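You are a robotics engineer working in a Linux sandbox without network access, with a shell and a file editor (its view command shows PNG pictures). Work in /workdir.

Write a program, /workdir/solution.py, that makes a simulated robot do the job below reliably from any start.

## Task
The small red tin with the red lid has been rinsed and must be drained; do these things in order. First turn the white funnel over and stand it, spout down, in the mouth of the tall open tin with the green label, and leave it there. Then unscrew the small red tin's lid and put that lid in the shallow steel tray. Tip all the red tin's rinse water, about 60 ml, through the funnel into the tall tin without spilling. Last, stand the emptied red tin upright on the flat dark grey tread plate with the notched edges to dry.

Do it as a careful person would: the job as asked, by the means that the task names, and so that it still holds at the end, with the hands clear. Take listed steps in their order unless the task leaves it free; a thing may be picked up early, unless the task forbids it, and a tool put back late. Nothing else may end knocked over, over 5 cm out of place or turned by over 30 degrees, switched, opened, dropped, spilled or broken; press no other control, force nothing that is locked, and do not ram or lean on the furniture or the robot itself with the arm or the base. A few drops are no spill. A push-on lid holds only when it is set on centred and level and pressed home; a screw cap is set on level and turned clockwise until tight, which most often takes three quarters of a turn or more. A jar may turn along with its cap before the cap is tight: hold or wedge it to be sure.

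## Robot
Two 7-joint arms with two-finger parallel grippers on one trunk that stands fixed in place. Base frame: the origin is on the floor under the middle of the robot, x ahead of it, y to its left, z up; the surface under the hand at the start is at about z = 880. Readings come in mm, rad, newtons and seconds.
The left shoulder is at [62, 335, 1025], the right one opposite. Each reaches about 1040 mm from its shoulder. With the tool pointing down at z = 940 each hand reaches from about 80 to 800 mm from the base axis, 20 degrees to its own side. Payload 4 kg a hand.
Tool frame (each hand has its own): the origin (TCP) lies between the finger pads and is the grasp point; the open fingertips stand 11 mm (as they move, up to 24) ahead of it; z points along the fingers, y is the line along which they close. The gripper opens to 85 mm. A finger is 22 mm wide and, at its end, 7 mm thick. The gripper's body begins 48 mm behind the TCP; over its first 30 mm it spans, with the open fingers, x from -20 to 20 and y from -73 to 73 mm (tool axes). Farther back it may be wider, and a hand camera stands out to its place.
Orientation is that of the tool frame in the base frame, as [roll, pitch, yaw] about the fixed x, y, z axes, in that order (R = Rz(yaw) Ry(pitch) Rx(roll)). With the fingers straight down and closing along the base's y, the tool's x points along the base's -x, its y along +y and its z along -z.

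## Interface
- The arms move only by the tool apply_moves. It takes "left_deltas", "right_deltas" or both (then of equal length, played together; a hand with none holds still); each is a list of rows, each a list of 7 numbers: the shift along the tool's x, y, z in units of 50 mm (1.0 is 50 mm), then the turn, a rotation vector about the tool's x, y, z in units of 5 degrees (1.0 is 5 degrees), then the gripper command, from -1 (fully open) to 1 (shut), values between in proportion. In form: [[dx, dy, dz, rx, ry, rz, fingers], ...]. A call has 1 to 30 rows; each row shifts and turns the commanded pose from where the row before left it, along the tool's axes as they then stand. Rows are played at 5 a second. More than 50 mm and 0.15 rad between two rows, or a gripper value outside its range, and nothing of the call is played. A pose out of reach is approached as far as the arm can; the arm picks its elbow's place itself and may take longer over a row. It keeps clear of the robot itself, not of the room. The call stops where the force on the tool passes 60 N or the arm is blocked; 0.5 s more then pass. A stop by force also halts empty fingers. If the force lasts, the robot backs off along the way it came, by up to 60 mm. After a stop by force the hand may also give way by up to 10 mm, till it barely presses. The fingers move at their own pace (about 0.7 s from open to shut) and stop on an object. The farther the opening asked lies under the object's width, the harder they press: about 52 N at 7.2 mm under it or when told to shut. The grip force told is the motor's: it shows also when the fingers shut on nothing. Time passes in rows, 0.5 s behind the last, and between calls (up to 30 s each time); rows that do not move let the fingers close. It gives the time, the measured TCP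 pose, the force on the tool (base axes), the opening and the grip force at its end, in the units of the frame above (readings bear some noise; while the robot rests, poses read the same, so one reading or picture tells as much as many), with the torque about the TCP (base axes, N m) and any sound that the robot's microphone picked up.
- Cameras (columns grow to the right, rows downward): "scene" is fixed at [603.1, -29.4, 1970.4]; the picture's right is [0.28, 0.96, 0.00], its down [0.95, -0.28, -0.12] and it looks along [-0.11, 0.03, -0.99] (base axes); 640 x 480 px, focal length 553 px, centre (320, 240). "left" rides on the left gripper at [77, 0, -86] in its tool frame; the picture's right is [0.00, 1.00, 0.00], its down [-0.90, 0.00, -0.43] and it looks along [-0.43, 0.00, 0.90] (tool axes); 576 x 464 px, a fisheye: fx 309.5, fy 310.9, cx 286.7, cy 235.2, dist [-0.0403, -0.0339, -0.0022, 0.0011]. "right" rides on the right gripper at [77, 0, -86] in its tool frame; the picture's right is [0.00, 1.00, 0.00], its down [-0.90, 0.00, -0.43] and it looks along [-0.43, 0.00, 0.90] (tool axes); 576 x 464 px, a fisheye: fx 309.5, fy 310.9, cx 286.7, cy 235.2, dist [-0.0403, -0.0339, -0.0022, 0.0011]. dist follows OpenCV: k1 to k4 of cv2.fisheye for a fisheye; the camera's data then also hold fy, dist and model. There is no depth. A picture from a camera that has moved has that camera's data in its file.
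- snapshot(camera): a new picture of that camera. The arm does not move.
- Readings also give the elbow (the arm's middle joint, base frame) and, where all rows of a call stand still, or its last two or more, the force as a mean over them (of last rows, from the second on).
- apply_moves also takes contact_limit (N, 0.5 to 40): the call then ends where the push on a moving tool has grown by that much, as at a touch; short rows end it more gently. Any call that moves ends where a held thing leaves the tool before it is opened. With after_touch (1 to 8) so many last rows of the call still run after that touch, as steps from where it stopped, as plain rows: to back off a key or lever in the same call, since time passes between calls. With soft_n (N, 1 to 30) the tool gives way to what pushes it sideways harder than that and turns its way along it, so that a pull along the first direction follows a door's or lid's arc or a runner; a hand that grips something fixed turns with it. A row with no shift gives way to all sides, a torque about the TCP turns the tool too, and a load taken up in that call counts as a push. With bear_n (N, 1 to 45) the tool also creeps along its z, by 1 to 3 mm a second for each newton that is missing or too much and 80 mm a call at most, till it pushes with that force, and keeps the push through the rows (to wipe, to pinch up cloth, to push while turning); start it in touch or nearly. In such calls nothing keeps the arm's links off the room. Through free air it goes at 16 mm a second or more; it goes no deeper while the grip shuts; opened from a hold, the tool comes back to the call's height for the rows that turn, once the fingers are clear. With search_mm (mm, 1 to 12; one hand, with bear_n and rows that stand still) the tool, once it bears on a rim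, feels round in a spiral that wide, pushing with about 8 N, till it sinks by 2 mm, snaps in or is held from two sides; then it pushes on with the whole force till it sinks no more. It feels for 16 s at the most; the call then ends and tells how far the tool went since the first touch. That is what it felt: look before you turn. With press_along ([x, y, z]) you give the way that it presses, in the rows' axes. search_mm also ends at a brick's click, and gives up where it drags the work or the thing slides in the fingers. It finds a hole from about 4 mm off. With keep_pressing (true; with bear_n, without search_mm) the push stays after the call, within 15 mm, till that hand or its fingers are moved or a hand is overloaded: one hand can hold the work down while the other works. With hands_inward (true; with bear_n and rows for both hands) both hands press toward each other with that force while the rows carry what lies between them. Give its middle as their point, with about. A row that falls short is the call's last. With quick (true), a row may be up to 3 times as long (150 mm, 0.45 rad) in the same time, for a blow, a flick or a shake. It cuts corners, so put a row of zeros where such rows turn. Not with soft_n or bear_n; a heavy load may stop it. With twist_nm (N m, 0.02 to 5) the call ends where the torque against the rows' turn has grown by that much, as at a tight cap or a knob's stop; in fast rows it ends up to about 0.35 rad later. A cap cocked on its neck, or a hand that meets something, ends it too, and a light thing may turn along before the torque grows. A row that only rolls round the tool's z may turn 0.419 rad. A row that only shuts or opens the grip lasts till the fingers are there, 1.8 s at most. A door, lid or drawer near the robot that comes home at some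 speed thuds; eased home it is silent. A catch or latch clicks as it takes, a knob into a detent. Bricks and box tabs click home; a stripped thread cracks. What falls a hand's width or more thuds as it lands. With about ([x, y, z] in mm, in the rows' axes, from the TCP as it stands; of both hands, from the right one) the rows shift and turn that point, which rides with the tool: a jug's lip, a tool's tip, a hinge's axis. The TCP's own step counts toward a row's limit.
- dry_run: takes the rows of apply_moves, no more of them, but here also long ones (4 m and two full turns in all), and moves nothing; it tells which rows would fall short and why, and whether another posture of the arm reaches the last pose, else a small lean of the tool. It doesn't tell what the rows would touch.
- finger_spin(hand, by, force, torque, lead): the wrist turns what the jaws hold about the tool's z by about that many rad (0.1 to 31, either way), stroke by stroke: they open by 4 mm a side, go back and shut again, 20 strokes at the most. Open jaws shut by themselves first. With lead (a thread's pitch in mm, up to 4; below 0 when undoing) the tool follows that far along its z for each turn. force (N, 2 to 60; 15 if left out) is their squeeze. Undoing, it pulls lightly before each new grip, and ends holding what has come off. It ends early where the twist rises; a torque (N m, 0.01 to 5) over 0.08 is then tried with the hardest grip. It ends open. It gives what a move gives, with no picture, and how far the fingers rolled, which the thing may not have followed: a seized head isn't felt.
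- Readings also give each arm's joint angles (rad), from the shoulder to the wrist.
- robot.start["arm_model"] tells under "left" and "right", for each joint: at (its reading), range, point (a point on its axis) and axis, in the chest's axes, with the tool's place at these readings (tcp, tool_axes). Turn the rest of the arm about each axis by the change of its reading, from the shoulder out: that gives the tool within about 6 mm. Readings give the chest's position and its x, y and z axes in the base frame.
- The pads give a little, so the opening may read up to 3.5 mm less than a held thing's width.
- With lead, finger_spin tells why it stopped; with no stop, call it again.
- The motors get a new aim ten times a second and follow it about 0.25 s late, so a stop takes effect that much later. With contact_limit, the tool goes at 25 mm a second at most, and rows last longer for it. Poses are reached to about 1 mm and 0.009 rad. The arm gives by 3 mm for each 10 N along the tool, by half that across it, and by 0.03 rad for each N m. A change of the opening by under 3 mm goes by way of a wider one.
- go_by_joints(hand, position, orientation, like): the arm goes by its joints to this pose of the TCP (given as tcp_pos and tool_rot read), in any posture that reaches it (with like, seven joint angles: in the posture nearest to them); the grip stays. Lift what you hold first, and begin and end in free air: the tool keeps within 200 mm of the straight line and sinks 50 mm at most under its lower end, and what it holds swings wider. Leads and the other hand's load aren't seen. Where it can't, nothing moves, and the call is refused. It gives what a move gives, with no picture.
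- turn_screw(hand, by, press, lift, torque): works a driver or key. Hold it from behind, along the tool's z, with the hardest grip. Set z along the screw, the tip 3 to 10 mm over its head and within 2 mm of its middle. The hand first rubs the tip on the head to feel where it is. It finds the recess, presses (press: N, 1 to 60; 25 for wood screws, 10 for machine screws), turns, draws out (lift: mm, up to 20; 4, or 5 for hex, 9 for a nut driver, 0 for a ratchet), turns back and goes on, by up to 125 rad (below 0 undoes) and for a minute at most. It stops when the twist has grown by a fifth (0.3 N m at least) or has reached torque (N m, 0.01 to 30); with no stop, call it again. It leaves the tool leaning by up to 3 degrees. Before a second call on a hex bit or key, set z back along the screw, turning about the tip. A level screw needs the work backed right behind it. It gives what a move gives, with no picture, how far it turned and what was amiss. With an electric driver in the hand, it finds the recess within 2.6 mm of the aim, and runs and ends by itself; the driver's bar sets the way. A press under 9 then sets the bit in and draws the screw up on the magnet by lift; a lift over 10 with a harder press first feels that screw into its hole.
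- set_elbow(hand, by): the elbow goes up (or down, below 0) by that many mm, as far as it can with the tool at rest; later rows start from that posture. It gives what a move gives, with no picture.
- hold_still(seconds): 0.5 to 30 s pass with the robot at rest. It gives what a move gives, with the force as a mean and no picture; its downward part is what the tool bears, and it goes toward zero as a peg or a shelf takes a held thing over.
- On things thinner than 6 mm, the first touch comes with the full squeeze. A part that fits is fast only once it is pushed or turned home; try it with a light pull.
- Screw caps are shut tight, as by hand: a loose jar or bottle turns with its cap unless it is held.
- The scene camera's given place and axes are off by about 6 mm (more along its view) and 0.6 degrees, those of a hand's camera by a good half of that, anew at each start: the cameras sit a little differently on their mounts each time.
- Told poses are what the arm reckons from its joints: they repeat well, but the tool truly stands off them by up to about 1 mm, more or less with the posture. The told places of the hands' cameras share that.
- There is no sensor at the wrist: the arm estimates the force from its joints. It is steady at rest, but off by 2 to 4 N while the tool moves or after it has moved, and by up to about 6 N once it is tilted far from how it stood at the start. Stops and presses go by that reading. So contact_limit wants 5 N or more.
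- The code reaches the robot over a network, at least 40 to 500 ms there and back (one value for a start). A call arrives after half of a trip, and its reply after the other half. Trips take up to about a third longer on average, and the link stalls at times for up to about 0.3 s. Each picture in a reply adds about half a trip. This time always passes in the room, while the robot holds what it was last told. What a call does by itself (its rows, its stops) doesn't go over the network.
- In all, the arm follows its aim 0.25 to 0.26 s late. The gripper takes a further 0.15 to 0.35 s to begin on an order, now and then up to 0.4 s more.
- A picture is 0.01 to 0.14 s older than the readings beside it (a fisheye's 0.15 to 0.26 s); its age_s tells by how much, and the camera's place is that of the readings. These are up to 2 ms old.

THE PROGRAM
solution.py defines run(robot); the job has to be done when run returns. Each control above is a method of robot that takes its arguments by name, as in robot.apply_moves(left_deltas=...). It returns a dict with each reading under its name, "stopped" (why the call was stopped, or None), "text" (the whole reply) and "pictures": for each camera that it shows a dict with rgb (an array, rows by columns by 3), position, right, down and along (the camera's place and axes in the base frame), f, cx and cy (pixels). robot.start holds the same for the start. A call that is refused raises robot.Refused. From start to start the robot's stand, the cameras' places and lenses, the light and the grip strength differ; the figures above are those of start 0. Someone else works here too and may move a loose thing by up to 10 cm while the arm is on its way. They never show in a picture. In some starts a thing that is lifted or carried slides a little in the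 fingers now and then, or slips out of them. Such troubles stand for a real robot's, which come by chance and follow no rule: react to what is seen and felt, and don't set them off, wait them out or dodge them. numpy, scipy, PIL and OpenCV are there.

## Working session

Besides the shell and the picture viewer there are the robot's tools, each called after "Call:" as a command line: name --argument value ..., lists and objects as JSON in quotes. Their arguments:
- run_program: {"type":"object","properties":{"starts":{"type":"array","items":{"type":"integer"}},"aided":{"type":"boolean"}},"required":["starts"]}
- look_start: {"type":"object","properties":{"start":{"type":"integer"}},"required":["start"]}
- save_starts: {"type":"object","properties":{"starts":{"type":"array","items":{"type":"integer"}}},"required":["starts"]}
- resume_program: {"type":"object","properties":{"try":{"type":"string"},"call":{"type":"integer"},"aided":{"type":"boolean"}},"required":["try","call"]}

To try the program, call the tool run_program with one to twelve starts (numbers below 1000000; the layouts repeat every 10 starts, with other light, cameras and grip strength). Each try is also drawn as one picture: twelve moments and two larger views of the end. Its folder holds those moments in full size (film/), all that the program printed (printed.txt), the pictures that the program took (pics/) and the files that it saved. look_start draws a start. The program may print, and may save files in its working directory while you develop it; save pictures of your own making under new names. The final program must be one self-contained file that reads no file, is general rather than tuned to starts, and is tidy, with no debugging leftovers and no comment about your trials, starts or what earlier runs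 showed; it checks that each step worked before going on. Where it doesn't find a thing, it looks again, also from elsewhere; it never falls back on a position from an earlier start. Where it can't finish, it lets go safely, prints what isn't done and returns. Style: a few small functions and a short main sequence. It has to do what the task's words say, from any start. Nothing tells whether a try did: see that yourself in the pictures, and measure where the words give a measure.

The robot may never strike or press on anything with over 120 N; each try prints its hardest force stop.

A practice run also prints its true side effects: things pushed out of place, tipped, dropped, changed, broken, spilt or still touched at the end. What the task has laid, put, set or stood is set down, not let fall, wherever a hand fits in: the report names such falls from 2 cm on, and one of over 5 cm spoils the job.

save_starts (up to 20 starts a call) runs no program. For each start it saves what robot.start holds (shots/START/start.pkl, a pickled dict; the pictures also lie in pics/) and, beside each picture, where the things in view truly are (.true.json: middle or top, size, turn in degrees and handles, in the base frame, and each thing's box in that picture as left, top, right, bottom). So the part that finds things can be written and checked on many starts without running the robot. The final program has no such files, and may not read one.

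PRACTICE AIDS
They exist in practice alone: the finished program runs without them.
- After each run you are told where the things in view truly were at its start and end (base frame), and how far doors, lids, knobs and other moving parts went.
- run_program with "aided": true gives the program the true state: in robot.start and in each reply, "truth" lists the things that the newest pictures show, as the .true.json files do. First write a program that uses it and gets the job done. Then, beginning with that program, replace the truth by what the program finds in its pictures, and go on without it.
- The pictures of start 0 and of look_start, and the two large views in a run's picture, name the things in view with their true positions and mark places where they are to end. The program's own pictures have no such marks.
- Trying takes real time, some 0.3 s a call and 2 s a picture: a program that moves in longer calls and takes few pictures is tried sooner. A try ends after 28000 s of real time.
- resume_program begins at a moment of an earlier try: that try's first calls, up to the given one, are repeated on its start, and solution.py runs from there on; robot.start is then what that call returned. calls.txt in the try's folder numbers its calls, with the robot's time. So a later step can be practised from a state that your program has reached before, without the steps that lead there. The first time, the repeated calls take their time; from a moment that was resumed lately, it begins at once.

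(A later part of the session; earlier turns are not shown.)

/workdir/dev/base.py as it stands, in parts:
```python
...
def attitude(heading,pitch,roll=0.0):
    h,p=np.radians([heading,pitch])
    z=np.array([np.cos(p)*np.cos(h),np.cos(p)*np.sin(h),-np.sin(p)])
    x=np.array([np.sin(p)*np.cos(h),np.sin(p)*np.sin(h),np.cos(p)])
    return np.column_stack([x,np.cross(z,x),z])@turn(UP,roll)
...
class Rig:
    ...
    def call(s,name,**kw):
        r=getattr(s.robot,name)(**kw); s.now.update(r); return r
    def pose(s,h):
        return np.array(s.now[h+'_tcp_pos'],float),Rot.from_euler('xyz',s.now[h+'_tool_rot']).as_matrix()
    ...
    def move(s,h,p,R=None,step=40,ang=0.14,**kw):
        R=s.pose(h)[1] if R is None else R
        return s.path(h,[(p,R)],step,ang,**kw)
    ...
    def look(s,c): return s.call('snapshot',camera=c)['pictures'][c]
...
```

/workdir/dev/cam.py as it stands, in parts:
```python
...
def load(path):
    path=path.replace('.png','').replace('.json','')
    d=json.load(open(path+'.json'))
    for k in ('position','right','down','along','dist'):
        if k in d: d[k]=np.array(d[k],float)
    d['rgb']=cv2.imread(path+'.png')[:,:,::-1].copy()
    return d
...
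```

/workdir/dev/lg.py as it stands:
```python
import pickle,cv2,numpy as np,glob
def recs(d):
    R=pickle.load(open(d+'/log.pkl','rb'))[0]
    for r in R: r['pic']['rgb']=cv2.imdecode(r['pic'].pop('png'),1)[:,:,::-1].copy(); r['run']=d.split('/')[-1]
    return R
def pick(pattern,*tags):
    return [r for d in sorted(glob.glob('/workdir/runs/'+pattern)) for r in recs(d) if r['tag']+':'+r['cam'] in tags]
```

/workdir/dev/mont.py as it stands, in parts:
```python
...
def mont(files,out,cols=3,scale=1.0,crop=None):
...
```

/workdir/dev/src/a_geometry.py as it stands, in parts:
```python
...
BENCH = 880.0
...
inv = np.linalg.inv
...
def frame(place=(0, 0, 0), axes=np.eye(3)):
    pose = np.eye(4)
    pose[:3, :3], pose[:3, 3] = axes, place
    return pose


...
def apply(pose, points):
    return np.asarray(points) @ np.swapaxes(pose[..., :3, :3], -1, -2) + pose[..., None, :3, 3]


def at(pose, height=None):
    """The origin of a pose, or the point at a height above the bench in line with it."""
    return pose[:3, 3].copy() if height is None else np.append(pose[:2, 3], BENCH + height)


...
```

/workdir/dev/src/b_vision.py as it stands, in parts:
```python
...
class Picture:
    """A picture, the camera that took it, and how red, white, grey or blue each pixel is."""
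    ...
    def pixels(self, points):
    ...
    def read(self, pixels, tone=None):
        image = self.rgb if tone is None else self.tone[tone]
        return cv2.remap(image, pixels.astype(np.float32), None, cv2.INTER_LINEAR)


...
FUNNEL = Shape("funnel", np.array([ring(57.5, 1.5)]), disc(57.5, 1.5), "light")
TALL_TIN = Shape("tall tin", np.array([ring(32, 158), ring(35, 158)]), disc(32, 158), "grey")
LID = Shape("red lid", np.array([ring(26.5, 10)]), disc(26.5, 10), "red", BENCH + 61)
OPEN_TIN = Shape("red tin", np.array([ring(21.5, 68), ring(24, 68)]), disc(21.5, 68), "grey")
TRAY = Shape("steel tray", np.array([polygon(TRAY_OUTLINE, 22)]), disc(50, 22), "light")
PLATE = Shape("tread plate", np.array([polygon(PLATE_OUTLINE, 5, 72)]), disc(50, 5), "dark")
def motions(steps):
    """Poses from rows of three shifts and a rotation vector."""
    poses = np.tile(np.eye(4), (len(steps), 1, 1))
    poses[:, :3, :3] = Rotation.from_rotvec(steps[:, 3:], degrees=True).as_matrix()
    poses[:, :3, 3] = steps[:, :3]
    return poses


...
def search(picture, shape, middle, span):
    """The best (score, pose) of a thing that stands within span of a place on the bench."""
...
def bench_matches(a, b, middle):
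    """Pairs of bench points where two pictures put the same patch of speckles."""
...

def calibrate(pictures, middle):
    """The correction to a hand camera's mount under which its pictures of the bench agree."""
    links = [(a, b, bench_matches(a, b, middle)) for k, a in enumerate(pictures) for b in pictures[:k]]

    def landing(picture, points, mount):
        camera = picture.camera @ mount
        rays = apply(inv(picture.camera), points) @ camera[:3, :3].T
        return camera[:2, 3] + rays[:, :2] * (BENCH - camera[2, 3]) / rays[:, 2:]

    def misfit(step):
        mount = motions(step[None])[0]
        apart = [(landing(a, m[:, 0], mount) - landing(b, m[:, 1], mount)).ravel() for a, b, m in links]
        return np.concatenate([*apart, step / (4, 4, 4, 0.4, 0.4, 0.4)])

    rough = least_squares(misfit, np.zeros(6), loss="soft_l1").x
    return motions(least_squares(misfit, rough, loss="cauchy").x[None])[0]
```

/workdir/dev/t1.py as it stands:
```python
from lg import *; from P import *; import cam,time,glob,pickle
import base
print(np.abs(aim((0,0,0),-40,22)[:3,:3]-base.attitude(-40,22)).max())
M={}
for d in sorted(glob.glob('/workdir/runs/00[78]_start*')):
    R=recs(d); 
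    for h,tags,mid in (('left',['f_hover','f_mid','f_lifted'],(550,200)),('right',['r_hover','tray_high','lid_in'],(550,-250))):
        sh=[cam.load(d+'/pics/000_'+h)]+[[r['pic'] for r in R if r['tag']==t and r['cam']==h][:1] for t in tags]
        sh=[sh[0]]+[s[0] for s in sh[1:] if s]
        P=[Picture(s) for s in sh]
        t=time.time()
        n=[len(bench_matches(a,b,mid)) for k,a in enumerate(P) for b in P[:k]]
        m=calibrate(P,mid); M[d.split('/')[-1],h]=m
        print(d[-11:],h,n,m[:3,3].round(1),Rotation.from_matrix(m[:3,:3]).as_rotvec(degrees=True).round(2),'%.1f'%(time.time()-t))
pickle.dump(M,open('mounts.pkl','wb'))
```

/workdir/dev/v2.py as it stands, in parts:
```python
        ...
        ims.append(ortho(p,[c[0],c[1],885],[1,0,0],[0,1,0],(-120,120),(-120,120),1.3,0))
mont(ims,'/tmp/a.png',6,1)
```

```bash
cd /workdir/dev; sed -i 's|step / (4, 4, 4, 0.4, 0.4, 0.4)|step / (3, 3, 7, 0.4, 0.4, 0.4)|' src/b_vision.py; cat src/a_geometry.py src/b_vision.py > P.py; python t1.py >/dev/null
cat > tr.py <<'E'
from P import *
def tpose(t,kind):
    """true pose from the truth record (upright or exactly inverted things only)"""
    c=np.array(t['centre'],float); y=np.radians(t['yaw'])
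    if kind=='funnel':
        c=c-10*np.array([np.cos(y),np.sin(y),0]); return frame(c-[0,0,62.5])
    return frame(c-[0,0,{'tall':79,'red':34,'lid':5,'tray':11,'plate':2.5}[kind]])
SH=dict(funnel=FUNNEL,tall=TALL_TIN,lid=LID,red=OPEN_TIN,tray=TRAY,plate=PLATE)
E
cat > t2.py <<'E'
from lg import *; from tr import *; import pickle,time
M=pickle.load(open('mounts.pkl','rb'))
RR=[r for d in sorted(glob.glob('/workdir/runs/00[78]_start*')) for r in recs(d)]
for tag,cam,k in [('f_hover','left','funnel'),('f_low','left','funnel'),('f_over','left','tall'),('f_over','right','tall'),('r_hover','right','lid'),('tray_high','right','lid'),('r_above','left','lid'),('r_low','left','lid'),('r_held','left','lid'),('r_over','right','lid'),('r_lid','right','lid'),('r_open','left','red'),('tray_high','right','tray'),('tray_over','right','tray'),('lid_in','right','tray'),('plate_watch','right','plate'),('f_watch','right','plate'),('plate_over','right','plate')]:
    E=[];S=[];t0=time.time()
    for r in RR:
        if (r['tag'],r['cam'])!=(tag,cam): continue
        T=tpose(r['truth'][k],k)
        s,p=search(Picture(r['pic'],M[r['run'],cam]),SH[k],at(T)+[13,-9,0],130)
        E.append(at(p)[:2]-at(T)[:2]); S.append(s)
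    E=np.array(E)
    print(tag,cam,k,'mean',np.median(E,0).round(1),'d',np.linalg.norm(E-np.median(E,0),axis=1).round(1),'S',np.round(S,2),'%.2f'%((time.time()-t0)/len(E)))
E
python t2.py
```

```text
f_hover left funnel mean [-1.   0.4] d [0.6 2.  2.7 1.4 1.8 1.6 2.2 3.3 0.2 0.5 2.8 1.4 3.1 3.8] S [0.67 0.64 0.77 0.67 0.68 0.63 0.53 0.59 0.68 0.7  0.67 0.67 0.54 0.66] 0.21
f_low left funnel mean [-0.7  0.8] d [0.6 1.2 5.2 1.7 2.3 2.9 0.6 4.3 1.3 0.5 2.6 1.7 0.8 2. ] S [0.27 0.36 0.6  0.44 0.43 0.41 0.46 0.4  0.43 0.4  0.4  0.39 0.71 0.63] 0.22
f_over left tall mean [-0.8  3.4] d [2.1 1.7 3.4 1.5 1.4 0.3 0.5 5.6 0.6 1.8 2.9 2.  3.9 1.7] S [0.73 0.77 0.73 0.73 0.77 0.72 0.69 0.72 0.72 0.74 0.72 0.67 0.74 0.75] 0.42
f_over right tall mean [ 1.3 -0.4] d [2.6 0.3 0.4 1.1 0.4 2.5 2.1 9.5 1.  0.9 3.2 1.  0.3 1.5] S [0.73 0.7  0.67 0.64 0.67 0.63 0.62 0.73 0.67 0.61 0.69 0.65 0.63 0.59] 0.41
r_hover right lid mean [-0.7 -1. ] d [1.1 0.6 0.4 1.4 1.3 0.2 1.9 1.3 1.3 1.3 1.1 1.1 1.1] S [0.72 0.73 0.71 0.71 0.72 0.73 0.71 0.72 0.71 0.7  0.69 0.72 0.71] 0.24
tray_high right lid mean [ 1.  -1.7] d [1.7 0.4 1.2 1.4 1.9 0.3 2.7 1.4 2.  2.2 1.7 0.9 2. ] S [0.73 0.72 0.72 0.75 0.7  0.72 0.7  0.73 0.73 0.71 0.71 0.76 0.73] 0.22
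r_above left lid mean [-1.6 -1.6] d [2.5 0.8 2.5 2.5 0.9 1.4 0.  2.6 2.7 0.9 1.7 3.5 4.2] S [0.71 0.71 0.7  0.72 0.7  0.72 0.65 0.7  0.73 0.7  0.69 0.69 0.72] 0.22
r_low left lid mean [-1.6 -1. ] d [0.8 1.2 3.2 2.1 1.8 0.3 7.8 1.  1.  1.7 2.  3.1 4.4] S [0.71 0.69 0.4  0.69 0.67 0.7  0.32 0.66 0.73 0.67 0.67 0.44 0.69] 0.22
r_held left lid mean [-1.6 -1.4] d [2.1 0.9 2.  2.5 0.9 1.  5.5 1.7 1.2 0.7 2.3 2.6 4.6] S [0.7  0.7  0.5  0.7  0.68 0.7  0.44 0.65 0.72 0.68 0.68 0.4  0.71] 0.22
r_over right lid mean [-0.9 -0.8] d [1.6 0.5 1.1 1.4 0.5 0.7 1.1 0.4 2.  0.6 0.8 0.4 1.6] S [0.74 0.76 0.73 0.75 0.75 0.75 0.75 0.75 0.74 0.73 0.71 0.75 0.71] 0.22
r_lid right lid mean [-1.4  0.3] d [1.1 0.3 0.8 1.8 0.4 0.7 2.9 1.4 1.5 0.9 0.9 1.  2. ] S [0.68 0.71 0.69 0.68 0.7  0.67 0.67 0.7  0.7  0.69 0.67 0.7  0.63] 0.22
r_open left red mean [-1.6 -0. ] d [1.1 3.4 3.8 1.8 2.4 1.  3.9 0.7 1.1 2.7 2.7 3.5 5.3] S [0.76 0.54 0.57 0.66 0.61 0.73 0.47 0.55 0.73 0.59 0.65 0.6  0.65] 0.40
tray_high right tray mean [-0.4 -0.6] d [1.1 0.5 1.9 2.8 1.6 1.3 1.4 1.  2.7 1.3 1.  0.9 1.7] S [0.73 0.79 0.77 0.74 0.78 0.78 0.75 0.76 0.76 0.75 0.72 0.77 0.79] 0.23
tray_over right tray mean [ 0.9 -0.4] d [1.3 1.3 1.  0.9 2.2 1.2 0.5 2.  1.8 2.5 1.9 0.9 0.3] S [0.68 0.7  0.68 0.67 0.68 0.64 0.67 0.66 0.7  0.65 0.68 0.62 0.7 ] 0.23
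lid_in right tray mean [-0.5 -0.5] d [34.2 13.2  3.  11.7 10.9 52.1  1.3 12.5  2.1  0.5  0.6  1.7  1. ] S [0.53 0.51 0.64 0.54 0.57 0.46 0.61 0.54 0.73 0.67 0.7  0.67 0.75] 0.22
plate_watch right plate mean [-1.  -2.1] d [1.4 0.5 2.9 1.7 1.6 0.2 2.1 2.5 1.7 1.7 2.9 2.8] S [0.69 0.7  0.68 0.68 0.7  0.69 0.68 0.68 0.65 0.66 0.67 0.69] 0.32
f_watch right plate mean [-1.2 -1.8] d [ 1.5  0.2  4.3  2.5  0.7  1.2 12.3  2.7  2.2  0.   1.3  1.8  2. ] S [0.71 0.72 0.71 0.7  0.72 0.72 0.69 0.7  0.7  0.68 0.68 0.7  0.73] 0.34
plate_over right plate mean [-1.8 -1.9] d [1.9 1.2 1.6 2.6 1.6 1.4 0.7 1.9 1.8 2.  2.4 1.4] S [0.66 0.66 0.65 0.64 0.65 0.66 0.63 0.63 0.6  0.61 0.65 0.65] 0.32
```

```bash
cd /workdir/dev; cat >> tr.py <<'E'
def draw(rgb,pic,shape,pose,col=(0,255,0),im=None):
    im=np.ascontiguousarray(rgb).copy() if im is None else im
    for e in shape.edges:
        for u in pic.pixels(apply(pose,e)): cv2.circle(im,(int(u[0]*16),int(u[1]*16)),12,col,-1,cv2.LINE_AA,4)
    return im
E
cat > t3.py <<'E'
from lg import *; from tr import *; import pickle,time; from mont import mont
M=pickle.load(open('mounts.pkl','rb'))
RR=[r for d in sorted(glob.glob('/workdir/runs/00[78]_start*')) for r in recs(d)]
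ims=[]
for tag,cam,k,idx in [('f_low','left','funnel',(0,2,7,12)),('r_low','left','lid',(2,6,11,12)),('r_open','left','red',(1,2,6,12))]:
    L=[r for r in RR if (r['tag'],r['cam'])==(tag,cam)]
    for i in idx:
        r=L[i]; T=tpose(r['truth'][k],k); pic=Picture(r['pic'],M[r['run'],cam])
        s,p=search(pic,SH[k],at(T)+[13,-9,0],130)
        im=draw(r['pic']['rgb'],pic,SH[k],p); im=draw(im,pic,SH[k],T,(255,255,0))
        cv2.putText(im,r['run'],(140,90),0,.5,(255,255,0))
        ims.append(im[70:370,130:450])
mont(ims,'/tmp/a.png',4,1.5)
E
python t3.py
```

```text
(no output)
```

View /tmp/a.png

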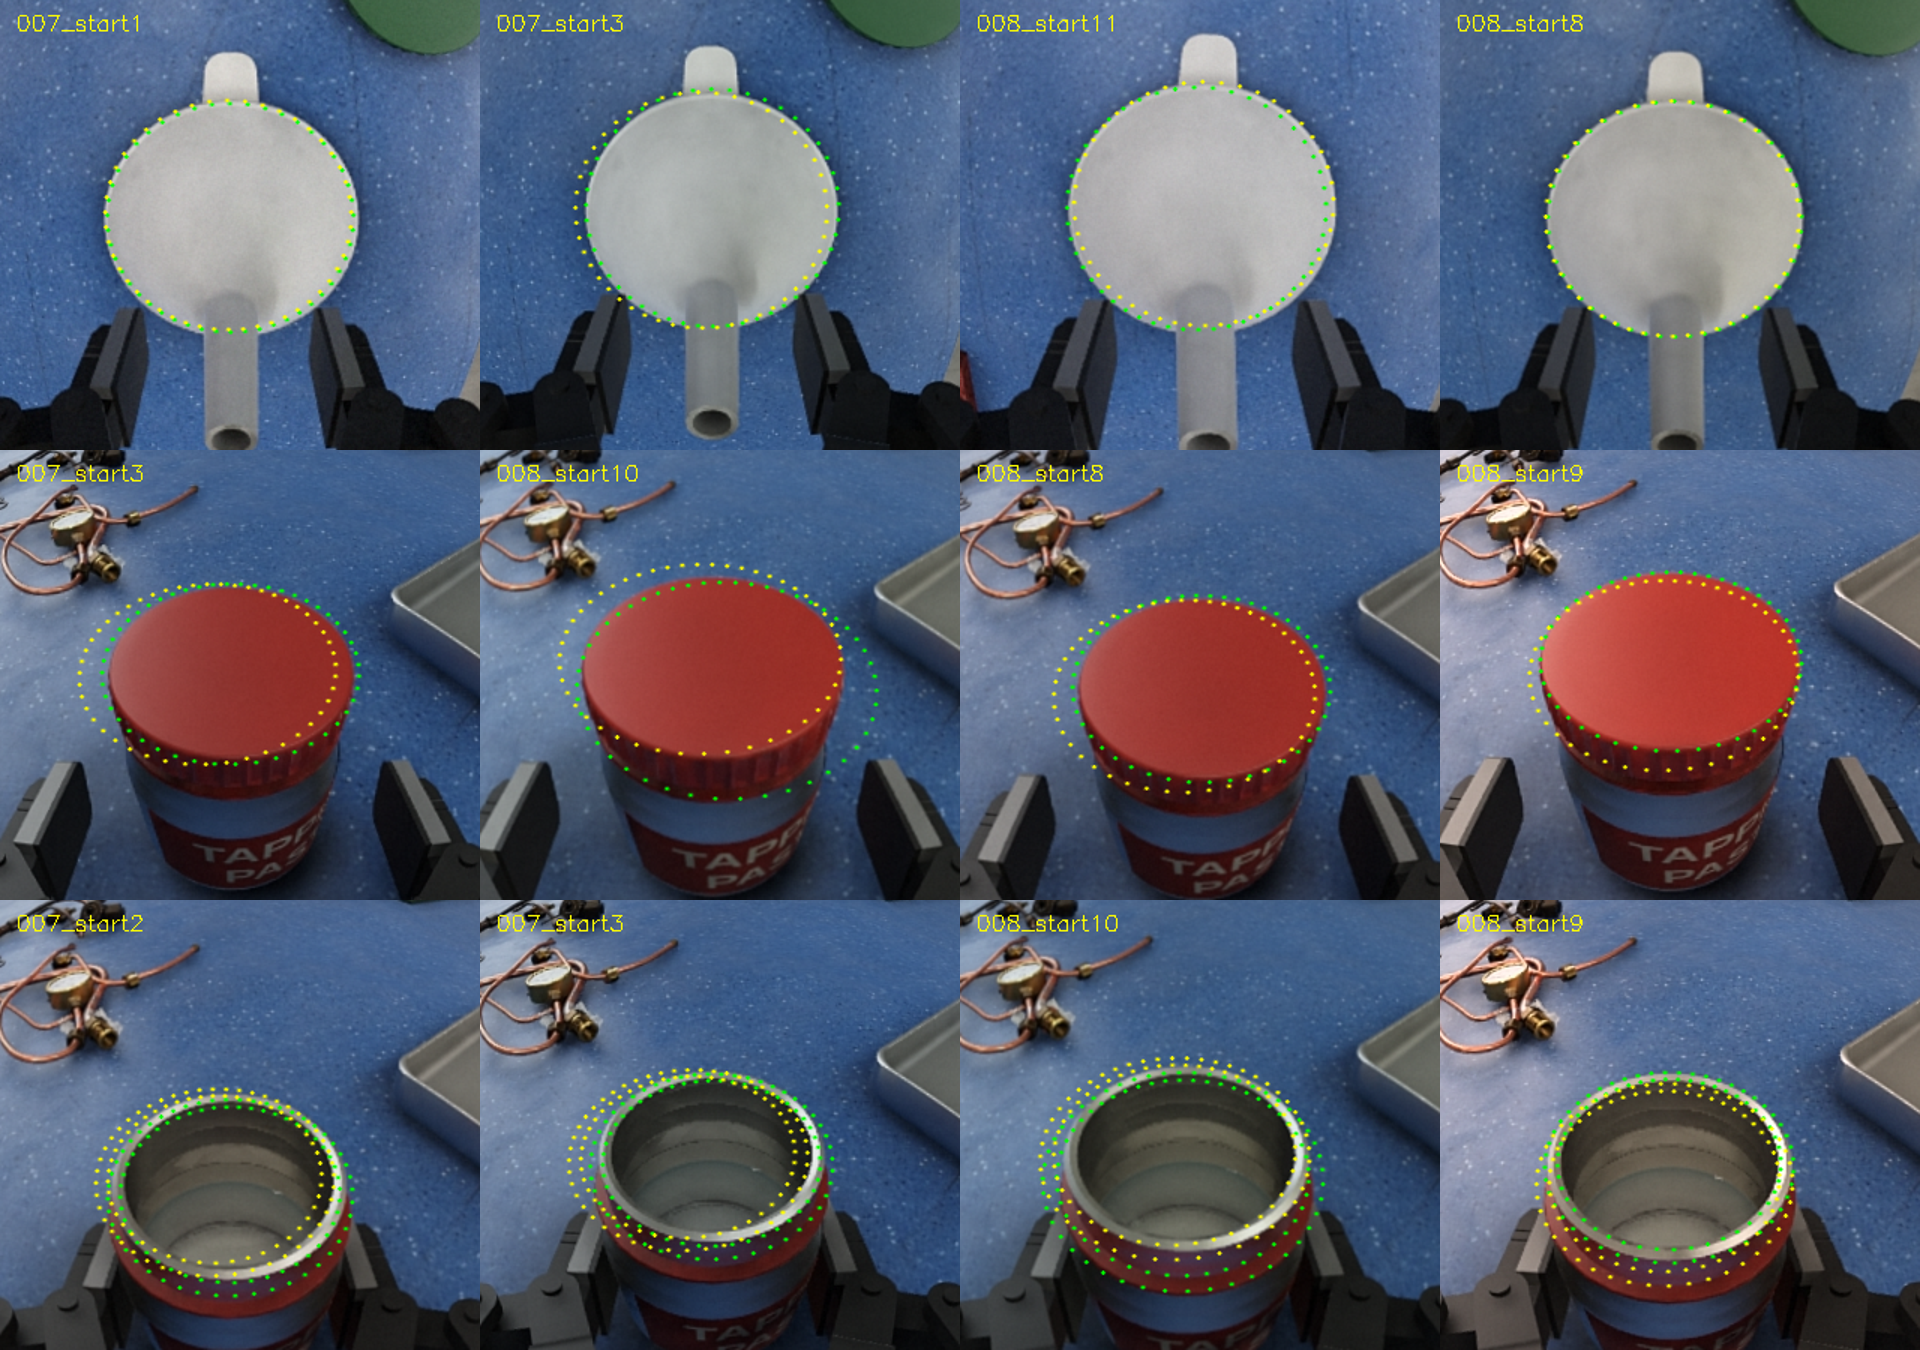

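```bash
cd /workdir/dev; cat > t4.py <<'E'
from lg import *; from tr import *; import cam,pickle
M=pickle.load(open('mounts.pkl','rb'))
def landing(picture, points, mount):
    camera = picture.camera @ mount
    rays = apply(inv(picture.camera), points) @ camera[:3, :3].T
    return camera[:2, 3] + rays[:, :2] * (BENCH - camera[2, 3]) / rays[:, 2:]
for run in ['007_start3','008_start10','008_start8']:
    d='/workdir/runs/'+run; R=recs(d); h='left'
    tags=['f_hover','f_mid','f_low','f_lifted']
    sh=[cam.load(d+'/pics/000_'+h)]+[[r['pic'] for r in R if r['tag']==t and r['cam']==h][0] for t in tags]
    P=[Picture(s) for s in sh]; tags=['start']+tags
    print(run,[s.get('age_s') for s in sh], sh[1].keys())
    for r in R[:4]:
        T=frame(r['now']['left_tcp_pos'],Rotation.from_euler('xyz',r['now']['left_tool_rot']).as_matrix())
        c=inv(T)@Picture(r['pic']).camera; print('   ',r['tag'],c[:3,3].round(1),Rotation.from_matrix(c[:3,:3]).as_rotvec(degrees=True).round(2),r['pic']['right'],r['now']['left_tool_rot'])
    for i in range(5):
        for j in range(i):
            m=bench_matches(P[i],P[j],(550,200)); 
            e0=m[:,0,:2]-m[:,1,:2]; e=landing(P[i],m[:,0],M[run,h])-landing(P[j],m[:,1],M[run,h])
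            print(tags[i],tags[j],len(m),np.median(e0,0).round(1),np.median(np.abs(e0-np.median(e0,0)),0).round(1),'->',np.median(e,0).round(1),np.median(np.abs(e-np.median(e,0)),0).round(1))
E
python t4.py
```

```text
007_start3 [0.196, 0.188, 0.205, 0.206, 0.218] dict_keys(['position', 'right', 'down', 'along', 'f', 'cx', 'cy', 'fy', 'dist', 'model', 'age_s', 'rgb'])
    f_hover [ 73.5   1.8 -78.6] [-19.97 -19.91  88.31] [-1.      0.0018  0.0019] [3.14, -0.002, -1.574]
    f_mid [ 73.3   1.8 -79. ] [-19.93 -20.    88.29] [-1.      0.0019  0.0024] [3.138, -0.002, -1.574]
    f_low [ 73.5   2.2 -78.5] [-19.92 -20.01  88.27] [-1.      0.0015  0.0022] [3.138, -0.002, -1.574]
    f_lifted [ 73.5   2.  -78.8] [-19.88 -20.04  88.29] [-1.      0.002   0.0015] [3.138, -0.002, -1.574]
f_hover start 75 [5. 8.] [1. 1.] -> [ 0.4 -0.3] [0.3 0.2]
f_mid start 60 [3. 8.] [1. 1.] -> [-0.1  0.2] [0.5 0.4]
f_mid f_hover 96 [-2.  0.] [0. 1.] -> [-0.5  0.3] [0.3 0.2]
f_low start 36 [-1.  7.] [2. 1.] -> [-2.2 -0. ] [0.4 0.4]
f_low f_hover 59 [-6. -2.] [2. 1.] -> [-2.6 -0.3] [0.4 0.4]
f_low f_mid 61 [-4. -2.] [1. 1.] -> [-2.4 -0.3] [0.4 0.3]
f_lifted start 43 [4. 9.] [0. 0.] -> [-0.5  0.3] [0.2 0.3]
f_lifted f_hover 91 [0. 0.] [0. 0.] -> [-0.6  0.1] [0.2 0.2]
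f_lifted f_mid 74 [2. 0.] [0. 1.] -> [-0.2 -0.1] [0.2 0.3]
f_lifted f_low 47 [6. 2.] [1. 1.] -> [1.9 0.1] [0.3 0.2]
008_start10 [0.193, 0.186, 0.197, 0.204, 0.206] dict_keys(['position', 'right', 'down', 'along', 'f', 'cx', 'cy', 'fy', 'dist', 'model', 'age_s', 'rgb'])
    f_hover [ 76.7  -1.9 -86. ] [-20.03 -20.06  88.32] [-1.e+00  5.e-04 -1.e-03] [3.142, 0.002, -1.572]
    f_mid [ 76.8  -1.9 -85.7] [-20.05 -20.04  88.33] [-1.e+00  5.e-04 -5.e-04] [3.142, 0.002, -1.572]
    f_low [ 76.7  -2.1 -85.7] [-20.08 -20.04  88.33] [-1.e+00  5.e-04 -1.e-04] [3.142, 0.002, -1.572]
    f_lifted [ 76.8  -1.7 -85.6] [-20.06 -20.02  88.33] [-1.e+00  5.e-04 -1.e-04] [3.142, 0.002, -1.572]
f_hover start 94 [11.  4.] [1. 1.] -> [ 0.8 -0.4] [0.6 0.4]
f_mid start 84 [10.  3.] [0. 0.] -> [-0.2  0. ] [0.3 0.1]
f_mid f_hover 124 [-2.  0.] [0. 0.] -> [-1.8  0.3] [0.2 0.2]
f_low start 64 [9. 4.] [1. 0.] -> [-0.8  0.8] [0.3 0.4]
f_low f_hover 83 [-2.  0.] [0. 0.] -> [-2.   0.4] [0.4 0.4]
f_low f_mid 83 [0. 0.] [0. 0.] -> [-0.7  0.4] [0.3 0.3]
f_lifted start 55 [10.  4.] [0. 0.] -> [-0.7  0.3] [0.3 0.1]
f_lifted f_hover 97 [-2.  1.] [0. 0.] -> [-2.   0.6] [0.1 0.1]
f_lifted f_mid 91 [0. 1.] [0. 0.] -> [-0.4  0.2] [0.3 0.1]
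f_lifted f_low 69 [0. 0.] [1. 0.] -> [ 0.3 -0.4] [0.3 0.3]
008_start8 [0.218, 0.207, 0.213, 0.223, 0.202] dict_keys(['position', 'right', 'down', 'along', 'f', 'cx', 'cy', 'fy', 'dist', 'model', 'age_s', 'rgb'])
    f_hover [ 77.9  -0.8 -85.9] [-19.94 -19.98  88.46] [-1.      0.0026  0.0035] [3.138, 0.002, -1.572]
    f_mid [ 77.9  -1.1 -85.5] [-19.89 -19.91  88.47] [-1.      0.0025  0.0037] [3.138, 0.004, -1.572]
    f_low [ 78.1  -1.2 -86.1] [-19.95 -19.98  88.44] [-1.      0.0023  0.0035] [3.138, 0.002, -1.572]
    f_lifted [ 78.1  -1.  -86.8] [-19.87 -20.08  88.45] [-1.      0.0028  0.0036] [3.136, 0.002, -1.572]
f_hover start 107 [1. 4.] [0. 1.] -> [ 0.  -0.2] [0.3 0.5]
f_mid start 72 [1.  4.5] [0.  0.5] -> [0.1 0.2] [0.2 0.3]
f_mid f_hover 112 [0. 0.] [0. 0.] -> [ 0.1 -0.1] [0.1 0.1]
f_low start 40 [-1.  4.] [1. 1.] -> [-1.2  0.1] [0.3 0.4]
f_low f_hover 71 [-1.  0.] [1. 1.] -> [-0.9  0.1] [0.3 0.5]
f_low f_mid 71 [-2.  0.] [1. 1.] -> [-1.5  0. ] [0.6 0.7]
f_lifted start 58 [1. 5.] [0. 0.] -> [0.1 0.6] [0.2 0.1]
f_lifted f_hover 96 [0. 0.] [0. 0.] -> [-0.   0.1] [0. 0.]
f_lifted f_mid 78 [0. 0.] [0. 0.] -> [-0.1  0.2] [0.1 0.1]
f_lifted f_low 54 [2. 0.] [0. 1.] -> [ 1.2 -0. ] [0.3 0.5]
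```

```bash
cd /workdir/dev; cat > e8.py <<'E'
import pickle, warnings
warnings.simplefilter('ignore')
def run(robot):
    g=Rig(robot); recs=[]
    def shot(h,tag):
        p=dict(g.look(h)); p['png']=cv2.imencode('.png',p.pop('rgb')[:,:,::-1])[1]
        recs.append(dict(tag=tag,cam=h,pic=p,now={k:v for k,v in g.now.items() if k.startswith(('left_','right_'))}))
    for h,s in (('left',1),('right',-1)):
        shot(h,'start')
        for x,y,z,hd in [(450,280,1150,180),(450,280,1070,180),(450,280,1150,180),(520,280,1150,-90),(520,280,1070,-90),(520,280,1150,-90),(580,280,1150,0),(580,280,1070,0),(580,280,1150,0),(520,280,1150,-90),(450,280,1150,180)]:
            H=-90+(hd+90)*1 if hd!=180 else -180
            p,R=g.pose(h)
            g.move(h,[x,s*y,z],attitude(H if s>0 else H,90)); shot(h,'%d_%d'%(z,hd))
        g.call('hold_still',seconds=2); shot(h,'held')
        g.move(h,[350,s*300,1250])
    pickle.dump((recs,robot.start.get('truth')),open('log.pkl','wb'))
E
cat base.py e8.py > ../solution.py
```

```text
(no output)
```

Call:
run_program --starts '[3,10]' --aided true

```text
start 3: the program ran to its end; ended at 50 s after 52 calls; force stops 0; side effects: none; picture: runs/011_start3/film.png
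truly, at the start (base frame, mm): funnel middle [500.0, 240.0, 942.0], turned -90.0 degrees; steam oil tin middle [550.0, 50.0, 959.0], turned -90.0 degrees; tapping paste tin middle [470.0, -130.0, 914.0], turned -90.0 degrees; tread plate middle [801.0, 93.0, 883.0], turned -90.0 degrees; lid middle [470.0, -130.0, 946.0], turned -90.0 degrees; lid middle [420.0, 130.0, 885.0], turned -90.0 degrees; steel parts tray middle [450.0, -320.0, 891.0], turned -90.0 degrees
truly, at the end (base frame, mm): funnel middle [531.0, 189.0, 942.0], turned -88.0 degrees; steam oil tin middle [550.0, 50.0, 959.0], turned -90.0 degrees; tapping paste tin middle [470.0, -130.0, 914.0], turned -90.0 degrees; tread plate middle [801.0, 93.0, 883.0], turned -90.0 degrees; lid middle [470.0, -130.0, 946.0], turned -90.0 degrees; steel parts tray middle [450.0, -320.0, 891.0], turned -90.0 degrees; lid middle [420.0, 130.0, 885.0], turned -90.0 degrees
truly, parts that move: valve adjuster turns from -180 (shut) to 180 (open) degrees: 0 at the start, 0 to 0 on the way, 0 at the end; valve spindle slides from 0 (shut) to 2 (open) mm: -0 at the start, -0 to -0 on the way, -0 at the end; timer dial turns from 0 (shut) to 120 (open) degrees: 0 at the start, 0 to 0 on the way, 0 at the end; valve lever turns from 0 (shut) to 60 (open) degrees: -0 at the start, -0 to -0 on the way, -0 at the end

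start 10: the program ran to its end; ended at 45 s after 52 calls; force stops 0; side effects: none; picture: runs/011_start10/film.png
truly, at the start (base frame, mm): funnel middle [500.0, 240.0, 942.0], turned -90.0 degrees; steam oil tin middle [550.0, 50.0, 959.0], turned -90.0 degrees; tapping paste tin middle [470.0, -130.0, 914.0], turned -90.0 degrees; tread plate middle [801.0, 93.0, 883.0], turned -90.0 degrees; lid middle [470.0, -130.0, 946.0], turned -90.0 degrees; lid middle [420.0, 130.0, 885.0], turned -90.0 degrees; steel parts tray middle [450.0, -320.0, 891.0], turned -90.0 degrees
truly, at the end (base frame, mm): funnel middle [500.0, 240.0, 942.0], turned -90.0 degrees; steam oil tin middle [550.0, 50.0, 959.0], turned -90.0 degrees; tapping paste tin middle [470.0, -130.0, 914.0], turned -90.0 degrees; tread plate middle [801.0, 93.0, 883.0], turned -90.0 degrees; lid middle [470.0, -130.0, 946.0], turned -90.0 degrees; steel parts tray middle [450.0, -320.0, 891.0], turned -90.0 degrees; lid middle [420.0, 130.0, 885.0], turned -90.0 degrees
truly, parts that move: valve adjuster turns from -180 (shut) to 180 (open) degrees: 0 at the start, 0 to 0 on the way, 0 at the end; valve spindle slides from 0 (shut) to 2 (open) mm: -0 at the start, -0 to -0 on the way, -0 at the end; timer dial turns from 0 (shut) to 120 (open) degrees: 0 at the start, 0 to 0 on the way, 0 at the end
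```

```bash
cd /workdir/dev; cat > t5.py <<'E'
from lg import *; from tr import *; import cam,pickle,sys
from scipy.sparse import lil_matrix
def landing(picture, points, mount):
    camera = picture.camera @ mount
    rays = apply(inv(picture.camera), points) @ camera[:3, :3].T
    return camera[:2, 3] + rays[:, :2] * (BENCH - camera[2, 3]) / rays[:, 2:]
for run in ['011_start3','011_start10']:
  R=recs('/workdir/runs/'+run)
  for h,mid in (('left',(550,250)),('right',(550,-250))):
    L=[r for r in R if r['cam']==h]; P=[Picture(r['pic']) for r in L]; n=len(P)
    links=[(i,j,bench_matches(P[i],P[j],mid)) for i in range(n) for j in range(i)]
    def f(s):
        m=motions(s[None])[0]
        return np.concatenate([(landing(P[i],q[:,0],m)-landing(P[j],q[:,1],m)).ravel() for i,j,q in links]+[s/(3,3,7,.4,.4,.4)])
    s=least_squares(f,np.zeros(6),loss='soft_l1').x; s=least_squares(f,s,loss='cauchy').x; m=motions(s[None])[0]
    print(run,h,s.round(2))
    A=[];b=[]
    for i,j,q in links:
        if len(q)>10:
            e=np.median(landing(P[i],q[:,0],m)-landing(P[j],q[:,1],m),0); a=np.zeros(n);a[i]=1;a[j]=-1;A.append(a);b.append(e)
    off=np.linalg.lstsq(np.array(A),np.array(b),rcond=None)[0]
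    for r,o in zip(L,off):
        pic=Picture(r['pic'],m)
        if h=='left': sc,p=search(pic,FUNNEL,(500,250),100); e=at(p)[:2]-(500,250)
        else: sc,p=search(pic,LID,(470,-130),40); e=at(p)[:2]-(470,-130)
        print('  ',r['tag'],o.round(1),'obj',round(sc,2),e.round(1),r['now'][h+'_tcp_pos'],r['now'][h+'_tool_rot'])
E
python t5.py
```

```text
011_start3 left [  0.06   2.48 -16.18  -0.02   0.27   0.34]
   start [-0.1 -0.2] obj 0.66 [2.1 0.6] [355.0, 124.7, 1249.0] [-3.141, 0.0, 3.141]
   1150_180 [-0.1 -0.2] obj 0.53 [ 1.7 -2.6] [450.0, 280.0, 1150.6] [-3.141, 0.0, 3.141]
   1070_180 [-0.   0.2] obj 0.49 [ 4.5 -6.3] [449.8, 279.6, 1069.3] [-3.141, 0.0, 3.141]
   1150_180 [0.1 0.7] obj 0.51 [ 33.6 -51.3] [450.3, 280.3, 1150.3] [-3.141, 0.0, 3.14]
   1150_-90 [ 0.2 -0.3] obj 0.55 [ 27.9 -52.7] [520.5, 280.5, 1149.9] [3.136, 0.002, -1.564]
   1070_-90 [-0.5 -0.3] obj 0.58 [ 27.1 -50.9] [520.0, 280.1, 1070.1] [-3.138, 0.0, -1.574]
   1150_-90 [-0.   0.5] obj 0.55 [ 28.2 -52.2] [519.8, 280.2, 1149.9] [-3.14, 0.002, -1.569]
   1150_0 [ 0.2 -0.1] obj 0.53 [ 27.3 -54.4] [580.0, 279.8, 1149.8] [-3.141, 0.003, 0.0]
   1070_0 [0.  0.2] obj 0.57 [ 26.7 -52.8] [580.5, 279.7, 1069.9] [3.137, -0.003, -0.005]
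   1150_0 [-0.1 -0. ] obj 0.54 [ 27.4 -53.9] [579.8, 280.0, 1149.7] [-3.136, -0.003, 0.003]
   1150_-90 [-0.  -0.2] obj 0.56 [ 28.4 -52.8] [520.2, 280.4, 1150.5] [3.141, -0.005, -1.572]
   1150_180 [ 0.2 -0.2] obj 0.52 [ 34.  -52.7] [449.9, 279.6, 1150.0] [3.14, -0.007, -3.138]
   held [-0.  -0.2] obj 0.53 [ 33.1 -51.9] [450.4, 279.1, 1150.3] [3.14, -0.007, -3.136]
011_start3 right [ 0.66 -1.48  0.16  0.03  0.01  0.19]
   start [-0.4  0.4] obj 0.7 [-0.8 -0. ] [338.6, -163.8, 1248.9] [-3.142, 0.0, -3.142]
   1150_180 [ 1.9 -0.9] obj 0.75 [ 1.2 -1.5] [450.0, -280.0, 1150.0] [3.14, -0.003, -3.142]
   1070_180 [0.5 0.4] obj 0.75 [-0.  -0.3] [449.7, -279.8, 1070.1] [-3.141, 0.0, 3.141]
   1150_180 [-1.1 -0.4] obj 0.74 [-1.1 -1.7] [450.4, -279.8, 1149.8] [-3.141, 0.001, 3.141]
   1150_-90 [-0.3  0.2] obj 0.75 [-0.1 -1.9] [486.9, -280.2, 1149.2] [3.141, 0.009, -2.313]
   1070_-90 [0.1 0. ] obj 0.76 [ 0.4 -1.7] [486.9, -279.7, 1147.0] [-3.14, 0.007, -2.295]
   1150_-90 [-0.1 -0.1] obj 0.75 [ 0.3 -1.7] [487.1, -278.8, 1146.1] [-3.14, 0.007, -2.295]
   1150_0 [-0.3 -0.1] obj 0.75 [-0.1 -2. ] [486.3, -278.0, 1145.7] [-3.131, 0.01, -2.285]
   1070_0 [-0.1  0.1] obj 0.75 [ 0. -2.] [486.2, -278.3, 1144.5] [-3.133, 0.01, -2.278]
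   1150_0 [ 0.1 -0.6] obj 0.75 [ 0.4 -2.3] [485.7, -277.2, 1144.0] [-3.133, 0.011, -2.276]
   1150_-90 [-0.2  0.3] obj 0.75 [ 0.1 -1.5] [485.8, -277.4, 1143.1] [-3.137, 0.017, -2.269]
   1150_180 [-0.2  0.6] obj 0.75 [-0.5 -0.5] [449.9, -280.2, 1149.6] [-3.14, 0.007, -3.136]
   held [-0.   0.2] obj 0.74 [-0.3 -0.9] [449.9, -280.0, 1149.8] [-3.138, 0.007, -3.138]
011_start10 left [ 1.25  2.62  0.23 -0.11  0.53  0.42]
   start [-0.2 -0.2] obj 0.62 [1.  0.5] [351.4, 134.4, 1249.0] [-3.142, 0.0, -3.141]
   1150_180 [1.  0.2] obj 0.52 [ 5.6 -1.8] [450.1, 280.3, 1149.9] [-3.14, -0.002, -3.141]
   1070_180 [1.3 0. ] obj 0.53 [ 5.7 -0.8] [449.7, 280.2, 1070.5] [-3.142, 0.0, -3.141]
   1150_180 [-2. -0.] obj 0.56 [ 3.5 -1.7] [450.3, 280.0, 1149.5] [-3.142, 0.002, -3.141]
   1150_-90 [0.2 0.1] obj 0.54 [-0.3  1.3] [519.9, 278.9, 1149.1] [3.14, 0.0, -1.576]
   1070_-90 [ 0.9 -0.2] obj 0.55 [ 2.4 -0.4] [520.1, 280.5, 1071.0] [3.14, 0.0, -1.569]
   1150_-90 [-1.1 -0.2] obj 0.51 [-0.9 -0.5] [519.4, 280.1, 1149.9] [-3.14, -0.002, -1.569]
   1150_0 [0.  0.1] obj 0.55 [-0.9 -0.5] [580.6, 280.4, 1150.1] [-3.136, 0.002, 0.0]
   1070_0 [ 0.7 -0.2] obj 0.51 [ 0.4 -1.4] [580.1, 279.4, 1069.9] [3.14, -0.005, -0.002]
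   1150_0 [-0.1 -0.1] obj 0.66 [0.8 0.3] [579.9, 280.5, 1150.3] [3.138, 0.0, 0.0]
   1150_-90 [-0.2  0.8] obj 0.53 [-0.3  0.5] [520.5, 279.8, 1150.2] [-3.138, 0.0, -1.569]
   1150_180 [-0.4 -0.5] obj 0.56 [ 4.3 -2.3] [449.3, 280.6, 1150.2] [3.14, 0.0, 3.141]
   held [-0.   0.1] obj 0.54 [ 4.7 -1.8] [449.4, 280.2, 1150.0] [3.14, -0.001, -3.14]
011_start10 right [-0.31 -7.23  8.94 -0.15 -0.39  0.45]
   start [-0.3  0.3] obj 0.7 [-1.8 -0.9] [339.2, -163.3, 1249.2] [3.141, 0.0, 3.142]
   1150_180 [1.1 0.2] obj 0.72 [-0.4 -1.5] [449.9, -280.6, 1149.4] [3.14, -0.002, 3.14]
   1070_180 [0.6 0.1] obj 0.74 [-1.  -1.8] [449.9, -280.3, 1071.0] [3.141, -0.002, 3.142]
   1150_180 [-1.8  0.2] obj 0.73 [-1.9 -2.1] [449.7, -279.2, 1149.2] [3.141, 0.002, 3.142]
   1150_-90 [0.9 0.8] obj 0.74 [-1.6 -2.4] [486.8, -278.6, 1149.4] [-3.138, 0.002, -2.307]
   1070_-90 [ 0.3 -0.1] obj 0.74 [-0.4 -2.5] [485.8, -278.6, 1147.1] [-3.138, 0.002, -2.297]
   1150_-90 [-1.1 -0.1] obj 0.74 [-1.1 -2.7] [486.0, -278.5, 1146.5] [-3.131, 0.009, -2.291]
   1150_0 [ 0.1 -0. ] obj 0.74 [-0.5 -2.8] [485.9, -278.3, 1146.4] [-3.133, 0.007, -2.283]
   1070_0 [ 0.2 -0.2] obj 0.74 [-0.4 -2.8] [485.1, -277.7, 1145.1] [-3.133, 0.007, -2.283]
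   1150_0 [ 0.2 -0.2] obj 0.74 [-0.4 -2.8] [485.8, -276.9, 1144.1] [-3.132, 0.015, -2.274]
   1150_-90 [-0.1  0. ] obj 0.74 [-1. -3.] [484.9, -276.6, 1143.4] [-3.135, 0.016, -2.264]
   1150_180 [-0.3 -1. ] obj 0.73 [-0.9 -2.8] [450.1, -280.5, 1150.7] [-3.137, 0.0, 3.139]
   held [ 0.1 -0.1] obj 0.73 [-0.9 -2.1] [450.2, -280.5, 1150.6] [-3.137, 0.0, 3.141]
```

```bash
cd /workdir/dev; python - <<'E'
s=open('src/b_vision.py').read()
a=s.index('def calibrate')
s=s[:a]+'''def calibrate(pictures, middle):
    """The correction to a hand camera's mount under which its pictures of the bench agree."""
    count = len(pictures)
    links = [(i, j, bench_matches(pictures[i], pictures[j], middle)) for i in range(count) for j in range(i)]
    doubt = np.array([(3, 3, 7, 0.4, 0.4, 0.4)] + [(0.6, 0.6, 0.6, 0.15, 0.15, 0.1)] * count)

    def misfit(errors):
        mount, *play = motions(errors.reshape(-1, 6) * doubt)

        def landing(k, points):
            camera = pictures[k].camera @ mount @ play[k]
            rays = apply(inv(pictures[k].camera), points) @ camera[:3, :3].T
            return camera[:2, 3] + rays[:, :2] * (BENCH - camera[2, 3]) / rays[:, 2:]

        apart = np.concatenate([landing(i, m[:, 0]) - landing(j, m[:, 1]) for i, j, m in links])
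        return np.append(np.arctan(apart), errors)

    errors = least_squares(misfit, np.zeros(doubt.size), max_nfev=60).x
    return motions(errors.reshape(-1, 6) * doubt)[0]

'''
open('src/b_vision.py','w').write(s)
E
cat src/a_geometry.py src/b_vision.py > P.py
cat > t6.py <<'E'
from lg import *; from tr import *; import time
def six(m): return np.r_[m[:3,3].round(1),Rotation.from_matrix(m[:3,:3]).as_rotvec(degrees=True).round(2)]
np.set_printoptions(suppress=True)
for run in ['011_start3','011_start10']:
  R=recs('/workdir/runs/'+run)
  for h,mid in (('left',(550,250)),('right',(550,-250))):
    L=[r for r in R if r['cam']==h]; P=[Picture(r['pic']) for r in L]
    print(run,h)
    for idx in ([0,1,4,7],[0,3,6,9],[0,11,10,7],[0,2,5,8],range(0,12)):
        t=time.time(); print('   ',six(calibrate([P[i] for i in idx],mid)),'%.1f'%(time.time()-t))
E
python t6.py; python t1.py | grep -E "start3|start10"
```

```text
011_start3 left
    [  0.8    1.8  -15.6   -0.1    0.23   0.22] 0.8
    [  1.1    2.2  -16.6   -0.05   0.11   0.31] 0.9
    [  2.     1.2  -14.5   -0.12   0.03   0.45] 0.9
    [  0.5    1.9  -15.3   -0.1    0.26   0.01] 0.6
    [  1.2    1.4  -12.9   -0.11   0.15   0.29] 10.6
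011_start3 right
    [ 0.1   0.9  -3.7   0.23  0.04  0.1 ] 0.7
    [ 0.    0.5  -2.1   0.01  0.09  0.08] 0.6
    [ 1.1   0.6  -0.3   0.14  0.06  0.13] 0.8
    [1.1  1.   0.1  0.22 0.   0.07] 0.7
    [1.8  0.   3.8  0.15 0.07 0.18] 10.1
011_start10 left
    [ 1.5   3.5  -2.1  -0.01  0.51  0.31] 0.7
    [ 1.5   3.8  -4.   -0.08  0.43  0.35] 0.8
    [ 2.2   2.9  -1.3  -0.07  0.38  0.54] 0.8
    [ 1.4   2.8   1.5  -0.05  0.53  0.33] 0.7
    [ 2.    2.6   3.4  -0.06  0.47  0.45] 11.4
011_start10 right
    [-1.9  -3.1   9.4  -0.01 -0.15  0.24] 0.7
    [-1.6  -3.9   7.9  -0.06 -0.18  0.1 ] 0.8
    [-1.1  -4.    7.    0.06 -0.19  0.29] 0.7
    [-0.4  -3.8   8.    0.09 -0.29  0.33] 0.8
    [-0.1  -4.5  13.2  -0.02 -0.23  0.32] 12.4
/007_start3 left [75, 60, 96, 43, 91, 74] [  2.8   1.8 -13.2] [-0.09  0.21  0.04] 1.2
/007_start3 right [22, 61, 70, 46, 58, 116] [ 0.2  1.1 -3.2] [ 0.32  0.05 -0.18] 1.1
008_start10 left [94, 84, 124, 55, 97, 91] [3.  3.3 0.7] [-0.04  0.43  0.25] 1.1
008_start10 right [36, 82, 72, 62, 58, 112] [-1.1 -3.5  5.2] [ 0.26 -0.33  0.17] 0.9Traceback (most recent call last):
  File "/workdir/dev/t1.py", line 13, in <module>
    m=calibrate(P,mid); M[d.split('/')[-1],h]=m
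  File "/workdir/dev/P.py", line 230, in calibrate
    errors = least_squares(misfit, np.zeros(doubt.size), max_nfev=60).x
             ~~~~~~~~~~~~~^^^^^^^^^^^^^^^^^^^^^^^^^^^^^^^^^^^^^^^^^^^
    return func(*args, **kwargs)
    vector_fun = VectorFunction(
        fun_wrapped,
    ...<6 lines>...
        workers=workers
    )
    self._update_fun()
    ~~~~~~~~~~~~~~~~^^
    self.f = self.fun_wrapped(xp_copy(self.x))
             ~~~~~~~~~~~~~~~~^^^^^^^^^^^^^^^^^
    return np.atleast_1d(self.fun(x))
                         ~~~~~~~~^^^
    return self.f(x, *self.args, **self.kwargs)
           ~~~~~~^^^^^^^^^^^^^^^^^^^^^^^^^^^^^^
  File "/workdir/dev/P.py", line 227, in misfit
    apart = np.concatenate([landing(i, m[:, 0]) - landing(j, m[:, 1]) for i, j, m in links])
ValueError: need at least one array to concatenate
```

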